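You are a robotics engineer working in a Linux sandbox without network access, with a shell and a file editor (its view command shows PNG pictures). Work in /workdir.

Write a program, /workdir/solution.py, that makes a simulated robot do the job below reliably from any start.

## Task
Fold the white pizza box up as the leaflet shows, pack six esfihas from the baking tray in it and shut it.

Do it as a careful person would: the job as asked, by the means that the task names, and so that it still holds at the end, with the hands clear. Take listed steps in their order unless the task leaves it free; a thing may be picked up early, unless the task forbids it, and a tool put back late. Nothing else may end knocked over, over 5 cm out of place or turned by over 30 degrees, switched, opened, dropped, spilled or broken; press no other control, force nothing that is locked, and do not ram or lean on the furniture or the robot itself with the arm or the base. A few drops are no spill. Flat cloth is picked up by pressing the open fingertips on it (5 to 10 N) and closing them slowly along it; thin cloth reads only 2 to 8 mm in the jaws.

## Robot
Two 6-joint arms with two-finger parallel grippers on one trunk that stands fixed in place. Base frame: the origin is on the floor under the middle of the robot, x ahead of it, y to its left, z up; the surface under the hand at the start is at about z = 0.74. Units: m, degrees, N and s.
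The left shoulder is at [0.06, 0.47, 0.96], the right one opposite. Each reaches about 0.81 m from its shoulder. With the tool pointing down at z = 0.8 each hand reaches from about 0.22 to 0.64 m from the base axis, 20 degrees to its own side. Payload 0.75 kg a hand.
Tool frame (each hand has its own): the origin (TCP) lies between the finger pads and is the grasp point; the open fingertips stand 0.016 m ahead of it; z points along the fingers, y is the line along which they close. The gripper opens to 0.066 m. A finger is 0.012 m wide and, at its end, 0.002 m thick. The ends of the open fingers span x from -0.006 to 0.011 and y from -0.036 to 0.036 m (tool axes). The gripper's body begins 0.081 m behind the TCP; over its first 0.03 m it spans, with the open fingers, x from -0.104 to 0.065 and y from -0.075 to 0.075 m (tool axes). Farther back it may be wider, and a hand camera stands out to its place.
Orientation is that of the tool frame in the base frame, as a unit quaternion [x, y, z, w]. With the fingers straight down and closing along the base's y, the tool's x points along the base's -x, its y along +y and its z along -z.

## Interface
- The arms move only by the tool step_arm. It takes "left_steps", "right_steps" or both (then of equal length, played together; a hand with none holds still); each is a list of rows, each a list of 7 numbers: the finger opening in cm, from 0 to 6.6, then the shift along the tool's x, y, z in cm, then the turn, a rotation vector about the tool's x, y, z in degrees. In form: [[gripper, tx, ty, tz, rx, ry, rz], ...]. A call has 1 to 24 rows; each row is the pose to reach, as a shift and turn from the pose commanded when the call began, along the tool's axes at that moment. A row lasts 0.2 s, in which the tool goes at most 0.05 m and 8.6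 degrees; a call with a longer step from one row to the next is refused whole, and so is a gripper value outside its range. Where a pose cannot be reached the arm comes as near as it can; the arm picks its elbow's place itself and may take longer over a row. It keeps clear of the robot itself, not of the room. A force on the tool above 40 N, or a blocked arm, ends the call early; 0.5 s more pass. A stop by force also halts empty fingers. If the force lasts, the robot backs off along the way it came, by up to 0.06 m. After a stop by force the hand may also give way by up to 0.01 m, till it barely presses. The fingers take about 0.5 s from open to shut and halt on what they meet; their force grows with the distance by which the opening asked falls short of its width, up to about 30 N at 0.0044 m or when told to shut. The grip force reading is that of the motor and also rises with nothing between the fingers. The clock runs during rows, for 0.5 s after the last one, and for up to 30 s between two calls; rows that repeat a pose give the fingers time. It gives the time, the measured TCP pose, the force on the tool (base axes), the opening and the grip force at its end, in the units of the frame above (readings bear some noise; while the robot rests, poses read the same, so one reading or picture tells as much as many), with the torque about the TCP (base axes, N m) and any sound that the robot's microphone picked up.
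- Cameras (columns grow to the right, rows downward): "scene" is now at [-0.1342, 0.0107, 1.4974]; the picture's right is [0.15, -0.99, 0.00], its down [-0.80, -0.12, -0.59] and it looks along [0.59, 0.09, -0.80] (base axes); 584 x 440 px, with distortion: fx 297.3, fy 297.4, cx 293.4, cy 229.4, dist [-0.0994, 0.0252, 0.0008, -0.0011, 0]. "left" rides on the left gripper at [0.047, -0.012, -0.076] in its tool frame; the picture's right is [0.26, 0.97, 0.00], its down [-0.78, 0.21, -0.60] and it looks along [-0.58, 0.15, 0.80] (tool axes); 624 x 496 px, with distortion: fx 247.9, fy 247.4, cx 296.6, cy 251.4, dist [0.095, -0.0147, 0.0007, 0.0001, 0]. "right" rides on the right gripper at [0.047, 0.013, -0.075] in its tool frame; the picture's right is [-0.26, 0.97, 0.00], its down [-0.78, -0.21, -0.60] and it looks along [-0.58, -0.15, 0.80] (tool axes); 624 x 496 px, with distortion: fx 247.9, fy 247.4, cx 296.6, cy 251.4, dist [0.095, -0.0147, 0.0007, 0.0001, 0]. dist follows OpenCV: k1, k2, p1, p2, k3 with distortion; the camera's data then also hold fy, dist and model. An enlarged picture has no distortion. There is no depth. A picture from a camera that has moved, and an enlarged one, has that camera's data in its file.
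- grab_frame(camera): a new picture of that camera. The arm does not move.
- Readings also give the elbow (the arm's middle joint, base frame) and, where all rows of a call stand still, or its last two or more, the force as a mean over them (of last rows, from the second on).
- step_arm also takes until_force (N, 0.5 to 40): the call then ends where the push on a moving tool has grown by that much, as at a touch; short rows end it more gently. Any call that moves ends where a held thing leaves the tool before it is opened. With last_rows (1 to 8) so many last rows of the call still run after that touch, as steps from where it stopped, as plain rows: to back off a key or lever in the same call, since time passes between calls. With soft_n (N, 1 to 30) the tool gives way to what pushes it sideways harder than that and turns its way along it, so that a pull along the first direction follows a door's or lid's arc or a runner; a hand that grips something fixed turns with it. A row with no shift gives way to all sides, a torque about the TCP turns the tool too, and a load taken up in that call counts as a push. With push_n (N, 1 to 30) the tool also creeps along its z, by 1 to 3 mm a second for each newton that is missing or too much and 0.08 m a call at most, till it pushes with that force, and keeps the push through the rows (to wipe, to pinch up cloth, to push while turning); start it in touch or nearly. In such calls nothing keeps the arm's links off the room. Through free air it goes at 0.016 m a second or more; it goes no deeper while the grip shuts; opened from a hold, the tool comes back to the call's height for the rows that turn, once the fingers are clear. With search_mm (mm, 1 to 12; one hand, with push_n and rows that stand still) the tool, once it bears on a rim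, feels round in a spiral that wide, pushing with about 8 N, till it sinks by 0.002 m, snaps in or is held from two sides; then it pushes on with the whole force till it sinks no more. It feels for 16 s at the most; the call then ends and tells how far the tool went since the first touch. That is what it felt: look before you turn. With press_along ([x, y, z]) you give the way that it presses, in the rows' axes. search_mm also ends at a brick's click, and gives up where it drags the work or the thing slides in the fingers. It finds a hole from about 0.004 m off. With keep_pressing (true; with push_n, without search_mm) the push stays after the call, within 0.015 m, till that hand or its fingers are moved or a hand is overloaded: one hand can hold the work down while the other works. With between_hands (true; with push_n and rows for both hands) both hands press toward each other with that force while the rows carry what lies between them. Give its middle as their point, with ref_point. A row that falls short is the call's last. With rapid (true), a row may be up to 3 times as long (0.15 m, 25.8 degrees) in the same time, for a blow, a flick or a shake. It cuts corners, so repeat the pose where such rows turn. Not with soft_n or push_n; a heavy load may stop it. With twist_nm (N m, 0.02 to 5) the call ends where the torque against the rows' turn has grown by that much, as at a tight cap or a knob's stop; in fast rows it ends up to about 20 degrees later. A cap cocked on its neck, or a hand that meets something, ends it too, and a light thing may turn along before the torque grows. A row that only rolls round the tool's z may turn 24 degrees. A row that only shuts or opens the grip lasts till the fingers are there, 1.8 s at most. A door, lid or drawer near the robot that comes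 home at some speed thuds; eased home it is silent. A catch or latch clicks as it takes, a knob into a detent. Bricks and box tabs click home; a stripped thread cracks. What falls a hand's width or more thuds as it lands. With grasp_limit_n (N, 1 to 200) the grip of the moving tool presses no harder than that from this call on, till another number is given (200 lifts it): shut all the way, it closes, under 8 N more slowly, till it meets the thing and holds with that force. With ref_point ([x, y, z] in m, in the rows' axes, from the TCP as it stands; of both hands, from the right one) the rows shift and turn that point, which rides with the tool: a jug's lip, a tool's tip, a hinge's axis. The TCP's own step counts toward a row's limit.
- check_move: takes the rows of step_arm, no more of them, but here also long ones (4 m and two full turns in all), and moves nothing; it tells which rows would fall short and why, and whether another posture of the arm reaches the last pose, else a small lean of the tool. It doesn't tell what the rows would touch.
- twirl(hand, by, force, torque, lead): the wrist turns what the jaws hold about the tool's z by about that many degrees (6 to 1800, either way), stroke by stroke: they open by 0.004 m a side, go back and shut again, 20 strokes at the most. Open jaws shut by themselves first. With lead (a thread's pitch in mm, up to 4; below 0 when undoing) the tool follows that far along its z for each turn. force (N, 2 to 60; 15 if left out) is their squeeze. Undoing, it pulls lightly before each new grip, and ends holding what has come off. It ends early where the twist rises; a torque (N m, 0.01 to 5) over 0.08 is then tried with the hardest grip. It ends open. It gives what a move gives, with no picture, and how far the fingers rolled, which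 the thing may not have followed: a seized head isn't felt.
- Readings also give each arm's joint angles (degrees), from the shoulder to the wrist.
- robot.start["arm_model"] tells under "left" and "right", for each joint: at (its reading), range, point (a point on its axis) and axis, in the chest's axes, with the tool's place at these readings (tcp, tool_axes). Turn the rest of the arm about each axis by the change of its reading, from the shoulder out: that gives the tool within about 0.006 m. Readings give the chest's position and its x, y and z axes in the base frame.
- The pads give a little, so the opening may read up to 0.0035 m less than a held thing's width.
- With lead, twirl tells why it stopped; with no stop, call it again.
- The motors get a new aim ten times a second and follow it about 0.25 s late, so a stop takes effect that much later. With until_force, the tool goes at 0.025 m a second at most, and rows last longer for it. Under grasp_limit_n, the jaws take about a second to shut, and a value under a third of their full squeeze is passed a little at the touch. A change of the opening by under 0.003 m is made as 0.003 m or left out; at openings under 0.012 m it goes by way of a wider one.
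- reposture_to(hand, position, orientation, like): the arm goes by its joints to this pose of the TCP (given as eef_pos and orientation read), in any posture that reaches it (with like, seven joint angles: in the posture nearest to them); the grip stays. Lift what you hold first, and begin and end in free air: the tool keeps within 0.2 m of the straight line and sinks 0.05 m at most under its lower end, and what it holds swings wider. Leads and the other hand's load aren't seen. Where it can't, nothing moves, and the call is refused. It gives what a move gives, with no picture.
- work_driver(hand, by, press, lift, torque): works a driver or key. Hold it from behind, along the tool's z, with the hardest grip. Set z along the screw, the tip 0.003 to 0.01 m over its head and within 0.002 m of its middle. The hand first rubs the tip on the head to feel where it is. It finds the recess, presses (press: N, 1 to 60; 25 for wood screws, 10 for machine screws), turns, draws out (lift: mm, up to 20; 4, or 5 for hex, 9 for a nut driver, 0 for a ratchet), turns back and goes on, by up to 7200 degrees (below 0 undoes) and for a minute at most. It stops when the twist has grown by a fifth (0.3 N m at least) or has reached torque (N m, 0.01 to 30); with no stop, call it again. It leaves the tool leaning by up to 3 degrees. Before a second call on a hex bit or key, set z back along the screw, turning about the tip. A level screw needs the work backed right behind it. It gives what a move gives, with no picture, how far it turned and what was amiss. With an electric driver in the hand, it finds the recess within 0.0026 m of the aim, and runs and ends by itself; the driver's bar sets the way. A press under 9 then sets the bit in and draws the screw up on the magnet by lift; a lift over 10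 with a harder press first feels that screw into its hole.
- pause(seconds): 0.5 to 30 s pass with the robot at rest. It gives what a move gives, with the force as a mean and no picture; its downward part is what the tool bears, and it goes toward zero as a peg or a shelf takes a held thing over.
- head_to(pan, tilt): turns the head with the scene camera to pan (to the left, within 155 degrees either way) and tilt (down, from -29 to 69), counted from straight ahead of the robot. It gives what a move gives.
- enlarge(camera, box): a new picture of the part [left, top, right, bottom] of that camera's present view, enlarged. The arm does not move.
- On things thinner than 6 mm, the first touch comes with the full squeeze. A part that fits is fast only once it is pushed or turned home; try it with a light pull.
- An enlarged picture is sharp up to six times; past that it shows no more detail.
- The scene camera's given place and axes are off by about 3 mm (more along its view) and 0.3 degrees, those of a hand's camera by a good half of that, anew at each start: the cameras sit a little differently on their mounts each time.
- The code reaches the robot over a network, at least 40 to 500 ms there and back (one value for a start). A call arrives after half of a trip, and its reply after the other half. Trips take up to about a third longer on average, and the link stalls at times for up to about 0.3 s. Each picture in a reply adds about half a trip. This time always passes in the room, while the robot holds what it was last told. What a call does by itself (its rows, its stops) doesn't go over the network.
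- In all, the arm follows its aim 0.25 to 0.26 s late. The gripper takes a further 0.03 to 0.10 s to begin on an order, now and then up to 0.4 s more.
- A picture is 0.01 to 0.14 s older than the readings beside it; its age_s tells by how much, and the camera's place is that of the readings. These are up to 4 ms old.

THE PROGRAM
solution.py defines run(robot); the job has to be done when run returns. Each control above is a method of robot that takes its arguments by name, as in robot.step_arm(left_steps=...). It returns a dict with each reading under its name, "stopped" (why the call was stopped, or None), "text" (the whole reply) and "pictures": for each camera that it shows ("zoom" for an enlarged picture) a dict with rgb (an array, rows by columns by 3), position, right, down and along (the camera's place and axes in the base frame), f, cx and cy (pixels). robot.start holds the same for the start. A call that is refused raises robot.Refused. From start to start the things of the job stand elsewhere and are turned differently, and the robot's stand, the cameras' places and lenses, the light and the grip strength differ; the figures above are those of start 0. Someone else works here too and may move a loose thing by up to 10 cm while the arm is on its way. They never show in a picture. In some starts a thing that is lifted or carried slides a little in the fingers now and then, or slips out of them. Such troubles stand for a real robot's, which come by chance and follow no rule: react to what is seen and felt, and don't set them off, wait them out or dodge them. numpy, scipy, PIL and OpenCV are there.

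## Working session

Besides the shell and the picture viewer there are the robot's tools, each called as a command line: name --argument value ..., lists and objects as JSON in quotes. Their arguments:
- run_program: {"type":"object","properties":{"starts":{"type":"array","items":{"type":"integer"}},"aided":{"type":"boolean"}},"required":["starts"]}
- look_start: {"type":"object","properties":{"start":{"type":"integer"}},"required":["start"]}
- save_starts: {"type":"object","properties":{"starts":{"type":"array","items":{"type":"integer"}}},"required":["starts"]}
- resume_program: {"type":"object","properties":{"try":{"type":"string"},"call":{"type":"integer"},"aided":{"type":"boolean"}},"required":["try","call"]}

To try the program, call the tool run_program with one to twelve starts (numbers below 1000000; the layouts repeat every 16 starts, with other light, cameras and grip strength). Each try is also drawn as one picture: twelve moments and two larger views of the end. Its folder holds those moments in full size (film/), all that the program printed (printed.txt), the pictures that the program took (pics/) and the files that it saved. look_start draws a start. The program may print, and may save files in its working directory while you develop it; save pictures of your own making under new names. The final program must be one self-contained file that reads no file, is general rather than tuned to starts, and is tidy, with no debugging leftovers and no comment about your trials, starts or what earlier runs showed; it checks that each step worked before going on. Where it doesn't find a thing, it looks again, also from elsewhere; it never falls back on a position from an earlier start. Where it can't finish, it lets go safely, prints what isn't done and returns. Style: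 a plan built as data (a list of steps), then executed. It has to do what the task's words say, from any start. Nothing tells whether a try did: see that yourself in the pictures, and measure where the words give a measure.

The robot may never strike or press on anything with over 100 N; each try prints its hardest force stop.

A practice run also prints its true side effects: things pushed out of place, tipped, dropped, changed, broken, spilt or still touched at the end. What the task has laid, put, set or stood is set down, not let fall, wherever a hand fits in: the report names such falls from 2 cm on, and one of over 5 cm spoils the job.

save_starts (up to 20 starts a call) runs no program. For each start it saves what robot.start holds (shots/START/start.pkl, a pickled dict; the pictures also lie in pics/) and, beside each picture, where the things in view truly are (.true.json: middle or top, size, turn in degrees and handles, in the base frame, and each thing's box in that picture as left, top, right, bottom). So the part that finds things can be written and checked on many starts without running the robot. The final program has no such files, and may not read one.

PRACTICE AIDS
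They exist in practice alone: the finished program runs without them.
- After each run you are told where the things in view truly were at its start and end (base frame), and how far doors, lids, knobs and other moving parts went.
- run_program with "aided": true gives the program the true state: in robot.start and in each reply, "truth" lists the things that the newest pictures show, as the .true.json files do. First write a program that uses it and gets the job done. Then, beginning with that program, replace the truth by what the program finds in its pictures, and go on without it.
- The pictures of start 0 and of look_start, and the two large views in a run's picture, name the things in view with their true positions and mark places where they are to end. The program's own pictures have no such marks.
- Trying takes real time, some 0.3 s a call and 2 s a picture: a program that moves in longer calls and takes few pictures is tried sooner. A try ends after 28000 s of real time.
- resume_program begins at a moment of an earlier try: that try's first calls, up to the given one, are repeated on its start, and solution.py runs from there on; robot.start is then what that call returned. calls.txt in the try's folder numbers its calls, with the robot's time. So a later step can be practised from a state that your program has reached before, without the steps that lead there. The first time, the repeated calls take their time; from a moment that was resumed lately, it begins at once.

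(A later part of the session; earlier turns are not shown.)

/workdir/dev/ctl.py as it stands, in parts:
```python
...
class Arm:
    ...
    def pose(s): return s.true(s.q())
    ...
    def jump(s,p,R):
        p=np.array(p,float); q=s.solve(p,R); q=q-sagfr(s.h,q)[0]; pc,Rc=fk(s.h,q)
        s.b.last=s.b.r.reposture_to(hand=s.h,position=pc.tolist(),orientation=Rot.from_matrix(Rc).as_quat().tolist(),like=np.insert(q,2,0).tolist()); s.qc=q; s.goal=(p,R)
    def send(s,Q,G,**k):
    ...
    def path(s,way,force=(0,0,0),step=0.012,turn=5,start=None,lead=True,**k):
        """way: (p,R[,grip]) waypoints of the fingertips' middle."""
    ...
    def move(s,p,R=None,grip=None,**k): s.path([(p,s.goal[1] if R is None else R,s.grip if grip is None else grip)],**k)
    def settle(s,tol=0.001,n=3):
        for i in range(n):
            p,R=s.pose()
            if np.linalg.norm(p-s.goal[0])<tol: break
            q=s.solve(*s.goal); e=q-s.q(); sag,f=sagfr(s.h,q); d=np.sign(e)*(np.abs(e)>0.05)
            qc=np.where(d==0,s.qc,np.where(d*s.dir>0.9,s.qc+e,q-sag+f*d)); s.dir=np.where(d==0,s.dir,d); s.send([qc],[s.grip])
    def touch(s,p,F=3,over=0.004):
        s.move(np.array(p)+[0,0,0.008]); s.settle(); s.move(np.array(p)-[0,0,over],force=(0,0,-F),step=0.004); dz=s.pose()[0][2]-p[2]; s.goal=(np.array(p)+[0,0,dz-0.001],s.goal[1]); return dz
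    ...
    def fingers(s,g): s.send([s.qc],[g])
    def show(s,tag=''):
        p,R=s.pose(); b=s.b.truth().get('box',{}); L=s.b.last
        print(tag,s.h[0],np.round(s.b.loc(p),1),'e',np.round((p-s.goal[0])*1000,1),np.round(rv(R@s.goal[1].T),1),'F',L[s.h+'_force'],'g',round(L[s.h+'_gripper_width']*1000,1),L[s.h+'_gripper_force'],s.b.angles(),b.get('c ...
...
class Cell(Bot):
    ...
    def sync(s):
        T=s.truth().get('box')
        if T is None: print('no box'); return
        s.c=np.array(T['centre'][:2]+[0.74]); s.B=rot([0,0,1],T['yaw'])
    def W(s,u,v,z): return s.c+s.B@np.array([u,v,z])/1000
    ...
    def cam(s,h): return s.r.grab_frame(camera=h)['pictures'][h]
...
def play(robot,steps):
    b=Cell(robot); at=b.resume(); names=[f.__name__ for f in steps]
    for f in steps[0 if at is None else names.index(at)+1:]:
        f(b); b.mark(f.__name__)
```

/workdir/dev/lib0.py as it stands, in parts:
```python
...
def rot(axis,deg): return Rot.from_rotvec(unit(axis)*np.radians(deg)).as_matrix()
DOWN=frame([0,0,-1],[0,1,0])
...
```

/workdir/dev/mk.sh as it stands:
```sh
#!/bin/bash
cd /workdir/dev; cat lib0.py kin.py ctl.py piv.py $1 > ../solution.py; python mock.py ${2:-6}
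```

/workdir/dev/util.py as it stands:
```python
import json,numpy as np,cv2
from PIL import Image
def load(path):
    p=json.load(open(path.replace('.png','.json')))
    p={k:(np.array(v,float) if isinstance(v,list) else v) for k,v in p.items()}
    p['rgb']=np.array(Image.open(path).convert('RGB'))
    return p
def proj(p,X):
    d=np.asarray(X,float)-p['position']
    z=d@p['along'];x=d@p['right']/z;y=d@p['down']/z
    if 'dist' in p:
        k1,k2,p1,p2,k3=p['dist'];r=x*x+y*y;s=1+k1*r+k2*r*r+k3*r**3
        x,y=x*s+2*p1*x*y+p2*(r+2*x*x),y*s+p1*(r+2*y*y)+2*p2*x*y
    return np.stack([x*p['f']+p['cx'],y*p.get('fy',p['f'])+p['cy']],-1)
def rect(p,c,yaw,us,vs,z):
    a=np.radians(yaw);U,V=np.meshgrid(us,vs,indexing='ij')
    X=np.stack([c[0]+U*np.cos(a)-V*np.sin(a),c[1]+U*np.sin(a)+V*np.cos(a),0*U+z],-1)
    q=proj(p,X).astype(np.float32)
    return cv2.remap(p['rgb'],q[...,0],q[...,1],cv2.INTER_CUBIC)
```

View /tmp/a.png

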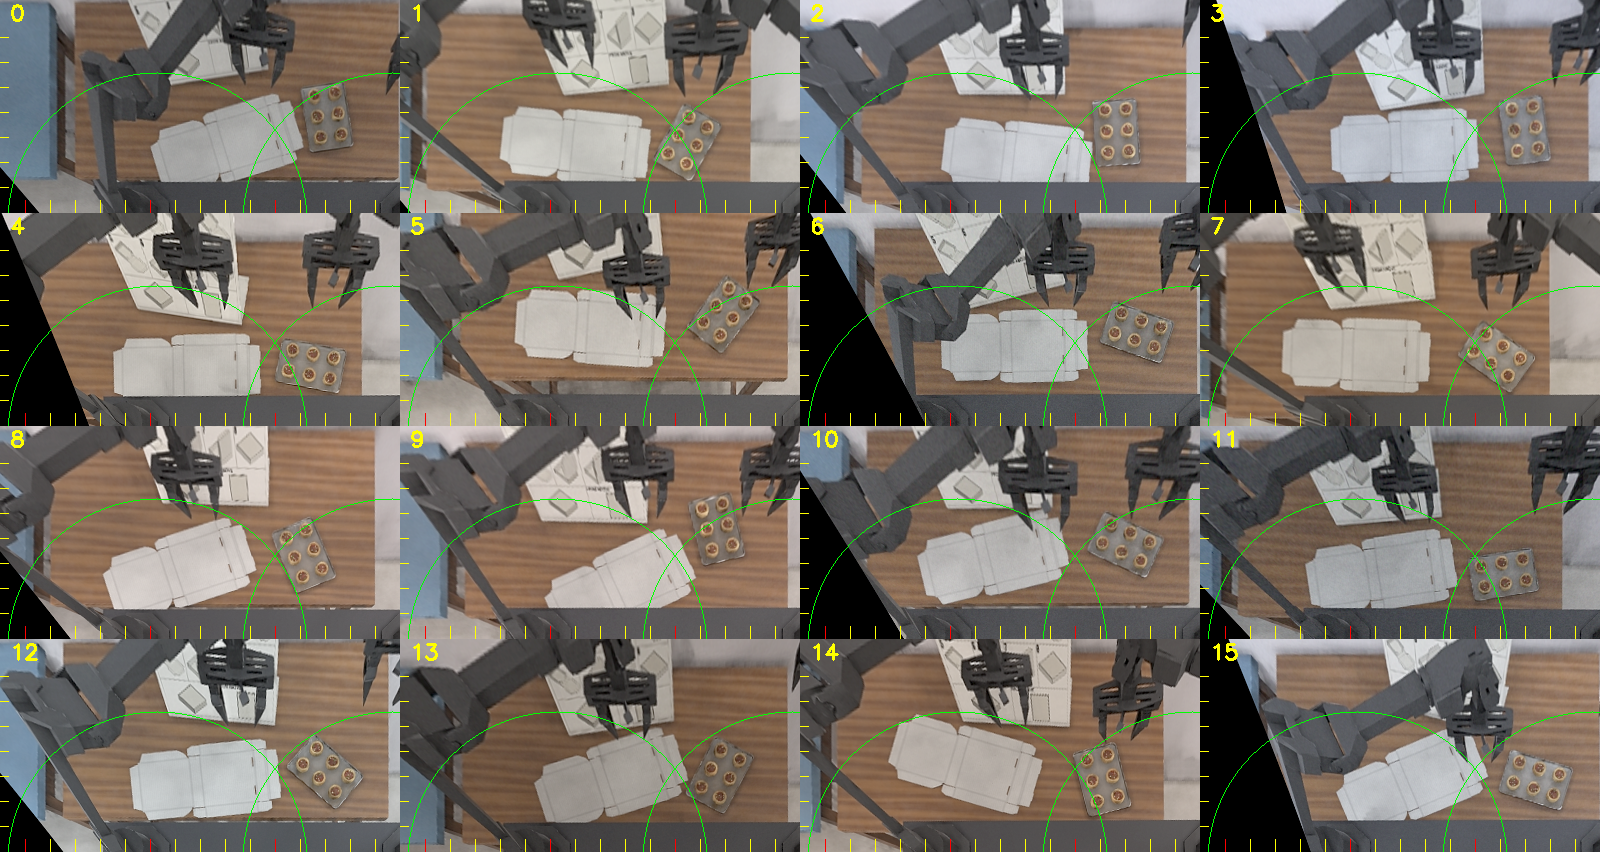

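```bash
cd /workdir/dev
cat fit0.py cal0.py
```

```text
from util import *
exec(open('lib0.py').read()); exec(open('kin.py').read())
from scipy.ndimage import map_coordinates,gaussian_filter
half=[(0,-195.5),(39,-195.5),(40,-198.5),(71,-198.5),(72,-195.5),(95.5,-195.5),(98.5,-149.3),(101.3,-149.3),(101.3,-110),(103.5,-110),(103.5,-157.7),(131.5,-157.7),(141.5,-137),(141.5,-103),(143.3,-103),(143.3,103),(141.5,103),(141.5,133),(131.5,152.8),(103.5,152.8),(103.5,104),(100.5,104),(100.5,150),(97.5,150),(97.5,155.5),(104,157.5),(113,166),(123,178),(131.5,192.5),(131.5,330),(97.5,344),(97.5,350.5),(92.5,350.5),(80.5,385),(0,385)]
slot=[(37.5,-100.7),(37.5,-96),(73,-96),(73,-100.7),(37.5,-100.7)]
def samples():
    P=[];N=[]
    for poly in (half,slot):
      for a,b in zip(poly[:-1],poly[1:]):
        a=np.array(a);b=np.array(b);L=np.linalg.norm(b-a)
        if L<8: continue
        t=(b-a)/L;n=np.array([t[1],-t[0]])
        for s in np.linspace(2,L-2,max(2,int(L/4))):
            for m in (1,-1): P.append([*((a+t*s)*[m,1]),0]);N.append([*(n*[m,1]),0])
    return np.array(P)/1000,np.array(N)
P,N=samples()
def moved(p,x):
    R=Rot.from_rotvec(x[3:]).as_matrix(); q=dict(p); q['position']=p['position']+x[:3]
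    for k in('right','down','along'): q[k]=R@p[k]
    return q
def fit(p,c,yaw,draw=None,x0=None):
    Rb=rot([0,0,1],yaw); X=P@Rb.T+[c[0],c[1],0.743]; Nw=N@Rb.T
    rgb=p['rgb'].astype(float); g=gaussian_filter(rgb[...,2],0.8); H,W=g.shape; wl=np.percentile(g,85)
    sat=gaussian_filter(rgb[...,0]-rgb[...,2],1)/(gaussian_filter(rgb[...,0],1)+5)
    x=np.zeros(6) if x0 is None else x0.copy()
    for rng in (30,30,20,12,8,5,3,2,2):
        cam=moved(p,x); ok=(X-cam['position'])@cam['along']>0.03
        q=proj(cam,X); t=proj(cam,X+np.cross([0,0,1],Nw)*1e-3)-q; n=np.stack([t[:,1],-t[:,0]],1); n/=np.linalg.norm(n,axis=1)[:,None]; n*=np.sign(((proj(cam,X+Nw*1e-3)-q)*n).sum(1))[:,None]
        ok&=(q[:,0]>3)&(q[:,0]<W-4)&(q[:,1]>3)&(q[:,1]<H-4)
        d=(X-cam['position']); ok&=np.linalg.norm(d,axis=1)<2.2*(d@cam['along'])
        s=np.arange(-rng-1,rng+1.01,0.25); Q=q[:,None]+n[:,None]*s[None,:,None]
        I=map_coordinates(g,[Q[...,1],Q[...,0]],order=1,mode='nearest'); G=(I[:,:-4]-I[:,4:])/wl; j=G.argmax(1); off=s[j+2]; i=np.arange(len(j))
        e=q+n*off[:,None]; o=e+n*4; so=map_coordinates(sat,[o[:,1],o[:,0]],order=1,mode='nearest'); o2=e+n*10; go=map_coordinates(g,[o2[:,1],o2[:,0]],order=1,mode='nearest')/wl
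        ok&=(G[i,j]>0.1)&((so>0.25)|(go>0.6))&(j>0)&(j<G.shape[1]-1)
        for it in range(4):
            f=lambda x:((proj(moved(p,x),X)-e)*n).sum(1)[ok]
            r=f(x); J=np.stack([(f(x+1e-5*k)-r)/1e-5 for k in np.eye(6)],1); w=1/(1+(r/(0.2*rng+0.1))**2)**2
            L=np.diag(1/np.array([.01]*3+[.06]*3)**2)*(rng/2)**2
            x-=np.linalg.solve(J.T@(J*w[:,None])+L,J.T@(w*r)+L@x)
    if draw:
        im=p['rgb'].copy()
        for a,k in zip(proj(moved(p,x),X),ok):
            if abs(a).max()<1e4: cv2.circle(im,tuple(int(round(v)) for v in a),1,(0,255,0) if k else (255,0,0),-1)
        Image.fromarray(im).save(draw)
    return x,(np.abs(r)<1).sum(),ok.sum(),np.median(np.abs(r))
if __name__=='__main__':
    rec,T,am=pickle.load(open('../runs/004_start6/rec.pkl','rb')); np.set_printoptions(precision=1,suppress=True,linewidth=200)
    for i,(h,r,p,cmd) in enumerate(rec):
        q=jq(r,h); pf,Rf=fk(h,q); pr=np.array(r[h+'_eef_pos']); Rr=Rot.from_quat(r[h+'_orientation']).as_matrix()
        x,a,b,m=fit(p,[0.4127,0.1422],1.1,f'/tmp/f{i}.png'); R=Rot.from_rotvec(x[3:]).as_matrix(); pt=p['position']+x[:3]+R@(pr-p['position'])
        print(h,q,'fk',(pf-pr)*1000,'| dp',(pt-pr)*1000,'dw',np.degrees(x[3:]),a,b,round(m,2),'| qc-q',ik(h,*cmd)-q if ik(h,*cmd) is not None else None)
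exec(open('fit0.py').read().split("if __name__")[0])
from scipy.optimize import least_squares
rec,T,am=pickle.load(open('../runs/004_start6/rec.pkl','rb')); np.set_printoptions(precision=1,suppress=True,linewidth=200)
for hand in('left','right'):
    D=[]
    for i,(h,r,p,cmd) in enumerate(rec):
        if h!=hand: continue
        q=jq(r,h); pr=np.array(r[h+'_eef_pos']); Rr=Rot.from_quat(r[h+'_orientation']).as_matrix(); q=ik(h,pr,Rr)
        x,a,b,m=fit(p,[0.4127,0.1422],1.1); R=Rot.from_rotvec(x[3:]).as_matrix(); pt=p['position']+x[:3]+R@(pr-p['position'])
        D.append((q,pt,R@Rr))
    for name,mask in (('joints',[1]*6+[0]*9),('joints+tool',[1]*9+[0]*6),('j+tool+base',[1]*12+[0]*3),('j+tool+base+toolrot',[1]*15)):
        def res(x,pr=True):
            x=x*mask;o=[]
            for q,pt,Rt in D:
                p,R=fk(hand,q+x[:6]); p=p+R@x[6:9]/1000+x[9:12]/1000; R=R@Rot.from_rotvec(np.radians(x[12:15])).as_matrix()
                o+=[(p-pt)*1000,np.degrees(Rot.from_matrix(R@Rt.T).as_rotvec())*4]
            return np.concatenate(o+([x*0.1] if pr else []))
        s=least_squares(res,np.zeros(15)); r=res(s.x,False).reshape(-1,6)
        print(hand,name,s.x,'rms',np.sqrt((r**2).mean(0)))
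```

```bash
cd /workdir/dev; cat > piv.py <<'E'
UP=np.array([0,0,1.])
def swing(p,R,O,axis,deg): Q=rot(axis,deg); return O+Q@(p-O),Q@R
def pivot(b,L,E,n,Lf,f,sq,leans,yaw,turn=4,**k):
    b.sync(); n3=b.B@np.array([n[0],n[1],0.]); ax=np.cross([0,0,1],n3); R0=b.B@rot([0,0,1],yaw)@DOWN; sg=np.sign(R0[:,1]@n3)
    def atB(P,lean,g): R=rot(ax,lean)@R0; return P+sg*R[:,1]*g/2,R,g
    def atA(P,lean,g,gc): R=rot(ax,lean)@R0; return P-sg*R[:,1]*g/2,R,gc
    P=b.W(E[0],E[1],0); p,R,g=atB(P-n3*0.007,-7,0.066)
    if np.linalg.norm(L.goal[0]-p)>0.08: L.jump(p+[0,0,0.06],R)
    L.move(p+[0,0,0.02],R,0.066); dz=L.touch(p,1); P[2]+=dz-0.001
    L.path([atB(P+n3*0.003,-7,0.066)],force=(0,0,-2),step=0.004)
    p,R=L.pose(); Pb=p-sg*R[:,1]*0.033; Pb[2]=P[2]
    L.path([atB(Pb,-2,0.066)],force=(0,0,-f))
    L.send([L.qc],[0.054],grasp_limit_n=sq); L.show('shut')
    w=b.last[L.h+'_gripper_width']; a=w+0.001-Lf; p,R=L.pose(); Pa=p+sg*R[:,1]*w/2; Pa[2]=P[2]+0.003
    for lean in leans:
        l=np.radians(lean); s=a*np.cos(l)+np.sqrt(Lf**2-(a*np.sin(l))**2)
        L.path([atA(Pa,lean,s-0.001,0.052)],force=(0,0,-f),turn=turn,**k); L.show('lean %d'%lean)
    L.send([L.qc],[0.066],grasp_limit_n=200); L.move(L.goal[0]+[0,0,0.02]-n3*0.004); L.move(L.goal[0]+[0,0,0.04],R0); L.show('up')
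def drag(b,x,y,yaw,at=(0,50),tyaw=0):
    L=b.L; b.sync(); P=b.W(at[0],at[1],3); R=b.B@rot(UP,tyaw)@DOWN
    L.jump(P+[0,0,0.08],R); L.move(P+[0,0,0.02],grip=0.066); L.touch(P,2); B=rot(UP,yaw); z=L.goal[0][2]
    L.move(np.array([x,y,z])+B@[at[0]/1000,at[1]/1000,0],B@rot(UP,tyaw)@DOWN,force=(0,0,-8),step=0.02); L.move(L.goal[0]+[0,0,0.06]); b.sync(); L.show('dragged')
E
cat > e11.py <<'E'
def place(b):
    b.R.jump(np.array([0.3,-0.4,0.95]),DOWN); drag(b,0.34,0.40,0)
def ear1(b):
    pivot(b,b.L,(125,152.8),(0,-1),0.0498,16,4,(24,42),0)
def ear2(b):
    L=b.L; b.sync(); o=b.B[:,1]; ax=b.B[:,0]; H=b.W(122,103,1.5)
    def tool(t): return rot(ax,-t)@b.B@DOWN
    def atB(t,g,r,z): R=tool(t); return H+o*r/1000+UP*(z-1.5)/1000-R[:,1]*g/2,R,g
    def on(th,r,g): R=tool(90-th); return H-R[:,2]*r/1000,R,g
    L.path([atB(42,.028,70,45),atB(42,.028,64,8)]); L.settle(); L.path([atB(42,.028,50,2),atB(42,.028,26,2)],step=0.006); L.show('under')
    L.path([on(48,20,.006)]); L.show('pinch')
    L.path([on(70,14,.008),on(90,8,.008)],force=(0,0,-3)); L.show('stand'); b.cam('left')
def side1(b):
    L=b.L; b.sync(); ax=b.B[:,1]; H=b.W(101.5,0,1.5)
    L.fingers(0); L.show('grip'); p,R=L.goal
    for d in(20,40,58):
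        L.path([swing(p,R,H,ax,-d+10),swing(p,R,H,ax,-d)],force=(0,0,-6)); L.show('turn %d'%d)
    b.cam('left')
    L.path([swing(p,R,H,ax,-40),swing(p,R,H,ax,-25)],force=(0,0,-2)); L.fingers(0.05); L.move(L.goal[0]-L.goal[1][:,2]*0.07); L.show('off')
def run(robot): play(robot,[place,ear1,ear2,side1])
E
./mk.sh e11.py
```

```text
dragged l [-63.7 307.3  55.3] e [ 3.9 -1.8  3.5] [-0.  -0.7 -0. ] F [0.8, -1.2, 0.4] g 66.0 0.1 {} [0.413, 0.142, 0.741]
shut l [110.7 118.1 -24.3] e [-10.5   2.2 -13.8] [ 1.1  1.9 -0.2] F [0.8, -1.2, 0.4] g 54.0 0.1 {} [0.413, 0.142, 0.741]
lean 24 l [ 99.5 116.6 -25.8] e [-11.1   0.9 -28.1] [ 0.6  2.  -0. ] F [0.8, -1.2, 0.4] g 52.0 0.1 {} [0.413, 0.142, 0.7

^^^^^^^^^^^^^^^^^^^^^^^^^^^ "/workdir/solution.py", line 173, in pivot
    L.path([atA(Pa,lean,s-0.001,0.052)],force=(0,0,-f),turn=turn,**k); L.show('lean %d'%lean)
    ~~~~~~^^^^^^^^^^^^^^^^^^^^^^^^^^^^^^^^^^^^^^^^^^^^^^^^^^^^^^^^^^^ "/workdir/solution.py", line 104, in path
    for i in range(1,n+1): D.append(s.solve(p0+(p-p0)*i/n,R0@Rot.from_rotvec(np.radians(r)*i/n).as_matrix())); G.append(g0+(g-g0)*i/n)
                                    ~~~~~~~^^^^^^^^^^^^^^^^^^^^^^^^^^^^^^^^^^^^^^^^^^^^^^^^^^^^^^^^^^^^^^^^^ "/workdir/solution.py", line 80, in solve
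    if (q<LIM[:,0]+2).any() or (q>LIM[:,1]-2).any() or q[2]<18: raise ValueError('limit %s %s'%(p,q))
                                                                ^^^^^^^^^^^^^^^^^^^^^^^^^^^^^^^^^^^^^
ValueError: limit [0.52164067 0.25453731 0.74897214] [ 36.96791238  68.48313453  41.14879092 -29.56807917  96.72566306  37.83886061]
```

run_program --starts '[6]' --aided true

```text
start 6: the program crashed; ended at 64 s after 30 calls; force stops 0; side effects: esfiha box right back ear is still touched; picture: runs/024_start6/film.png
truly, at the start (base frame, m): white pizza box middle [0.413, 0.142, 0.741], turned 1.0 degrees; esfiha middle [0.474, -0.345, 0.753], turned 1.0 degrees; white pizza box inside top [0.412, 0.144, 0.743], turned 1.0 degrees; esfiha middle [0.397, -0.318, 0.753], turned 51.0 degrees; esfiha middle [0.502, -0.268, 0.753], turned -99.0 degrees; esfiha middle [0.452, -0.163, 0.753], turned -149.0 degrees; esfiha middle [0.424, -0.24, 0.753], turned -49.0 degrees; esfiha middle [0.529, -0.19, 0.753], turned 161.0 degrees; white pizza box front wall middle [0.415, 0.014, 0.741], turned to -0.0 degrees (shut 90.0, open 0.0); white pizza box left front ear middle [0.292, 0.01, 0.741], turned to 0.0 degrees (shut 90.0, open 0.0); white pizza box wall top middle [0.416, -0.011, 0.741], turned to 0.0 degrees (shut 90.0, open 0.0); white pizza box inner wall middle [0.416, -0.035, 0.741], turned to 0.0 degrees (shut 90.0, open 0.0); white pizza box left side middle [0.289, 0.14, 0.741], turned to 0.0 degrees (shut 90.0, open 0.0); white pizza box right front ear middle [0.538, 0.014, 0.741], turned to 0.0 degrees (shut 90.0, open 0.0); white pizza box right side middle [0.536, 0.145, 0.741], turned to 0.0 degrees (shut 90.0, open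 0.0); baking tray middle [0.463, -0.254, 0.744], turned 161.0 degrees
truly, at the end (base frame, m): white pizza box middle [0.393, 0.345, 0.741], turned 25.0 degrees; esfiha middle [0.474, -0.345, 0.753], turned 1.0 degrees; white pizza box inside top [0.392, 0.347, 0.743], turned 25.0 degrees; esfiha middle [0.397, -0.318, 0.753], turned 51.0 degrees; esfiha middle [0.502, -0.268, 0.753], turned -99.0 degrees; esfiha middle [0.452, -0.163, 0.753], turned -149.0 degrees; esfiha middle [0.424, -0.24, 0.753], turned -49.0 degrees; esfiha middle [0.529, -0.19, 0.753], turned 161.0 degrees; white pizza box right back ear middle [0.456, 0.489, 0.769], turned to 89.2 degrees (shut 90.0, open 0.0); white pizza box right side middle [0.504, 0.397, 0.746], turned to 10.8 degrees (shut 90.0, open 0.0); white pizza box back wall middle [0.339, 0.462, 0.741], turned to 0.0 degrees (shut 90.0, open 0.0); white pizza box right lid wing middle [0.388, 0.624, 0.742], turned to 0.0 degrees (shut 90.0, open 0.0); white pizza box lid middle [0.287, 0.573, 0.741], turned to -0.0 degrees (shut 90.0, open 0.0); white pizza box right front ear middle [0.559, 0.279, 0.746], turned to 0.1 degrees (shut 90.0, open 0.0); white pizza box left back ear middle [0.227, 0.409, 0.742], turned to 0.1 degrees (shut 90.0, open 0.0); white pizza box front wall middle [0.447, 0.229, 0.742], turned to 0.0 degrees (shut 90.0, open 0.0)
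truly, parts that move: white pizza box front wall turns from 90 (shut) to 0 (open) degrees: -0 at the start, -0 to 0.1 on the way, 0 at the end; white pizza box left front ear turns from 90 (shut) to 0 (open) degrees: 0 at the start, 0 to 0 on the way, 0 at the end; white pizza box wall top turns from 90 (shut) to 0 (open) degrees: 0 at the start, 0 to 0 on the way, -0 at the end; white pizza box inner wall turns from 90 (shut) to 0 (open) degrees: 0 at the start, 0 to 0 on the way, 0 at the end; white pizza box left side turns from 90 (shut) to 0 (open) degrees: 0 at the start, 0 to 0 on the way, 0 at the end; white pizza box right front ear turns from 90 (shut) to 0 (open) degrees: 0 at the start, 0 to 0.1 on the way, 0.1 at the end; white pizza box right side turns from 90 (shut) to 0 (open) degrees: 0 at the start, -0.1 to 10.8 on the way, 10.8 at the end; white pizza box back wall turns from 90 (shut) to 0 (open) degrees: -0 at the start, -0.2 to -0 on the way, 0 at the end
 {'right back ear': 52.0} [0.399, 0.349, 0.742] 23.0 
up l [126.3 119.2  79.3] e [0.8 1.1 0.1] [0.4 0.1 0.2] F [7.1, 0.6, -2.3] g 66.0 0.1 {'right back ear': 22.0} [0.4, 0.349, 0.742] 23.0 
MARK ear1 clock 44.1
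under l [121.4 120.3  11.2] e [-1.3  1.3 -0.2] [-0.   0.2 -0.1] F [4.3, 2.4, -5.6] g 28.1 0.2 {'right back ear': 24.8} [0.4, 0.346, 0.742] 23.0 
pinch l [120.8 117.2  16. ] e [-1.4  0.3 -0.4] [ 0.   0.1 -0.1] F [4.3, 3.2, -5.9] g 6.6 0.1 {'right back ear': 37.2} [0.4, 0.341, 0.743] 22.0 
stand l [123.8  97.9   9.9] e [ 3.6 -4.   0.4] [-0.1 -0.4 -0.4] F [0.7, -0.6, 3.8] g 7.9 0.6 {'right back ear': 77.3} [0.403, 0.341, 0.742] 22.0 
MARK ear2 clock 58.5
grip l [121.4 109.    9.8] e [ 2.7 -3.9  0.3] [ 0.  -0.1 -0.3] F [-1.8, -0.7, 4.3] g 2.0 20.8 {'right back ear': 89.7} [0.402, 0.345, 0.742] 23.0 
turn 20 l [114.4 114.7  13.4] e [-2.4  0.2 -2.1] [-0.1  0.5  0.7] F [6.2, 1.0, -0.7] g 2.0 21.8 {'right back ear': 89.5, 'right side': 8.9} [0.399, 0.347, 0.741] 24.0 
turn 40 l [104.7 116.1  13.1] e [-6.6 -0.1 -6.7] [-0.7  1.4  0.6] F [2.8, 0.4, 3.5] g 2.3 21.2 {'right back ear': 89.1, 'right side': 10.8} [0.393, 0.345, 0.741] 25.0 
Traceback (most recent call last):
  File "solution.py", line 198, in run
    def run(robot): play(robot,[place,ear1,ear2,side1])
                    ~~~~^^^^^^^^^^^^^^^^^^^^^^^^^^^^^^^
  File "solution.py", line 156, in play
    f(b); b.mark(f.__name__)
    ~^^^
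  File "solution.py", line 195, in side1
    L.path([swing(p,R,H,ax,-d+10),swing(p,R,H,ax,-d)],force=(0,0,-6)); L.show('turn %d'%d)
    ~~~~~~^^^^^^^^^^^^^^^^^^^^^^^^^^^^^^^^^^^^^^^^^^^^^^^^^^^^^^^^^^^
  File "solution.py", line 104, in path
    for i in range(1,n+1): D.append(s.solve(p0+(p-p0)*i/n,R0@Rot.from_rotvec(np.radians(r)*i/n).as_matrix())); G.append(g0+(g-g0)*i/n)
                                    ~~~~~~~^^^^^^^^^^^^^^^^^^^^^^^^^^^^^^^^^^^^^^^^^^^^^^^^^^^^^^^^^^^^^^^^^
  File "solution.py", line 80, in solve
    if (q<LIM[:,0]+2).any() or (q>LIM[:,1]-2).any() or q[2]<18: raise ValueError('limit %s %s'%(p,q))
                                                                ^^^^^^^^^^^^^^^^^^^^^^^^^^^^^^^^^^^^^
ValueError: limit [0.45752871 0.48561167 0.76176672] [  11.60542759   33.02481664  143.17241752 -142.2926765    54.36988705  174.41248249]
```

```bash
cd /workdir; ls -la dev; wc -l dev/*.py
```

```text
total 116
drwxr-xr-x 2 agent agent 4096 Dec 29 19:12 .
drwxr-xr-x 8 agent agent 4096 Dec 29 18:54 ..
-rw-r--r-- 1 agent agent 1304 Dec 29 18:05 an2.py
-rw-r--r-- 1 agent agent  748 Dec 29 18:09 an3.py
-rw-r--r-- 1 agent agent 1216 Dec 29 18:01 cal0.py
-rw-r--r-- 1 agent agent 6873 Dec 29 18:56 ctl.py
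-rw-r--r-- 1 agent agent 1482 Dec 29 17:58 e1.py
-rw-r--r-- 1 agent agent 1081 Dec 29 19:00 e10.py
-rw-r--r-- 1 agent agent 1132 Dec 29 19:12 e11.py
-rw-r--r-- 1 agent agent  970 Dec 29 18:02 e2.py
-rw-r--r-- 1 agent agent 1067 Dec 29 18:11 e3.py
-rw-r--r-- 1 agent agent 1267 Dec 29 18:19 e4.py
-rw-r--r-- 1 agent agent  765 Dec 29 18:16 e5.py
-rw-r--r-- 1 agent agent  895 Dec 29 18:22 e6.py
-rw-r--r-- 1 agent agent 1218 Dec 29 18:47 e7.py
-rw-r--r-- 1 agent agent 1539 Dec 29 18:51 e8.py
-rw-r--r-- 1 agent agent 1240 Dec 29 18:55 e9.py
-rw-r--r-- 1 agent agent 3704 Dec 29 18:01 fit0.py
-rw-r--r-- 1 agent agent 1363 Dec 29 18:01 kin.py
-rwxr-xr-x 1 agent agent  855 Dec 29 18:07 last.sh
-rw-r--r-- 1 agent agent 2832 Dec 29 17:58 lib0.py
-rwxr-xr-x 1 agent agent  106 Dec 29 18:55 mk.sh
-rw-r--r-- 1 agent agent 2225 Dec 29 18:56 mock.py
-rw-r--r-- 1 agent agent 1609 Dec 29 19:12 piv.py
-rw-r--r-- 1 agent agent  912 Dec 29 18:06 tips.py
-rw-r--r-- 1 agent agent 1119 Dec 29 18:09 tips2.py
-rw-r--r-- 1 agent agent  819 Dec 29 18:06 top.py
-rw-r--r-- 1 agent agent  867 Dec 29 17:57 util.py
   24 dev/an2.py
   12 dev/an3.py
   19 dev/cal0.py
  101 dev/ctl.py
   19 dev/e1.py
   18 dev/e10.py
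   20 dev/e11.py
   16 dev/e2.py
   23 dev/e3.py
   24 dev/e4.py
   15 dev/e5.py
   21 dev/e6.py
   23 dev/e7.py
   27 dev/e8.py
   22 dev/e9.py
   51 dev/fit0.py
   18 dev/kin.py
   37 dev/lib0.py
   36 dev/mock.py
   22 dev/piv.py
   16 dev/tips.py
   18 dev/tips2.py
   14 dev/top.py
   19 dev/util.py
  615 total
```

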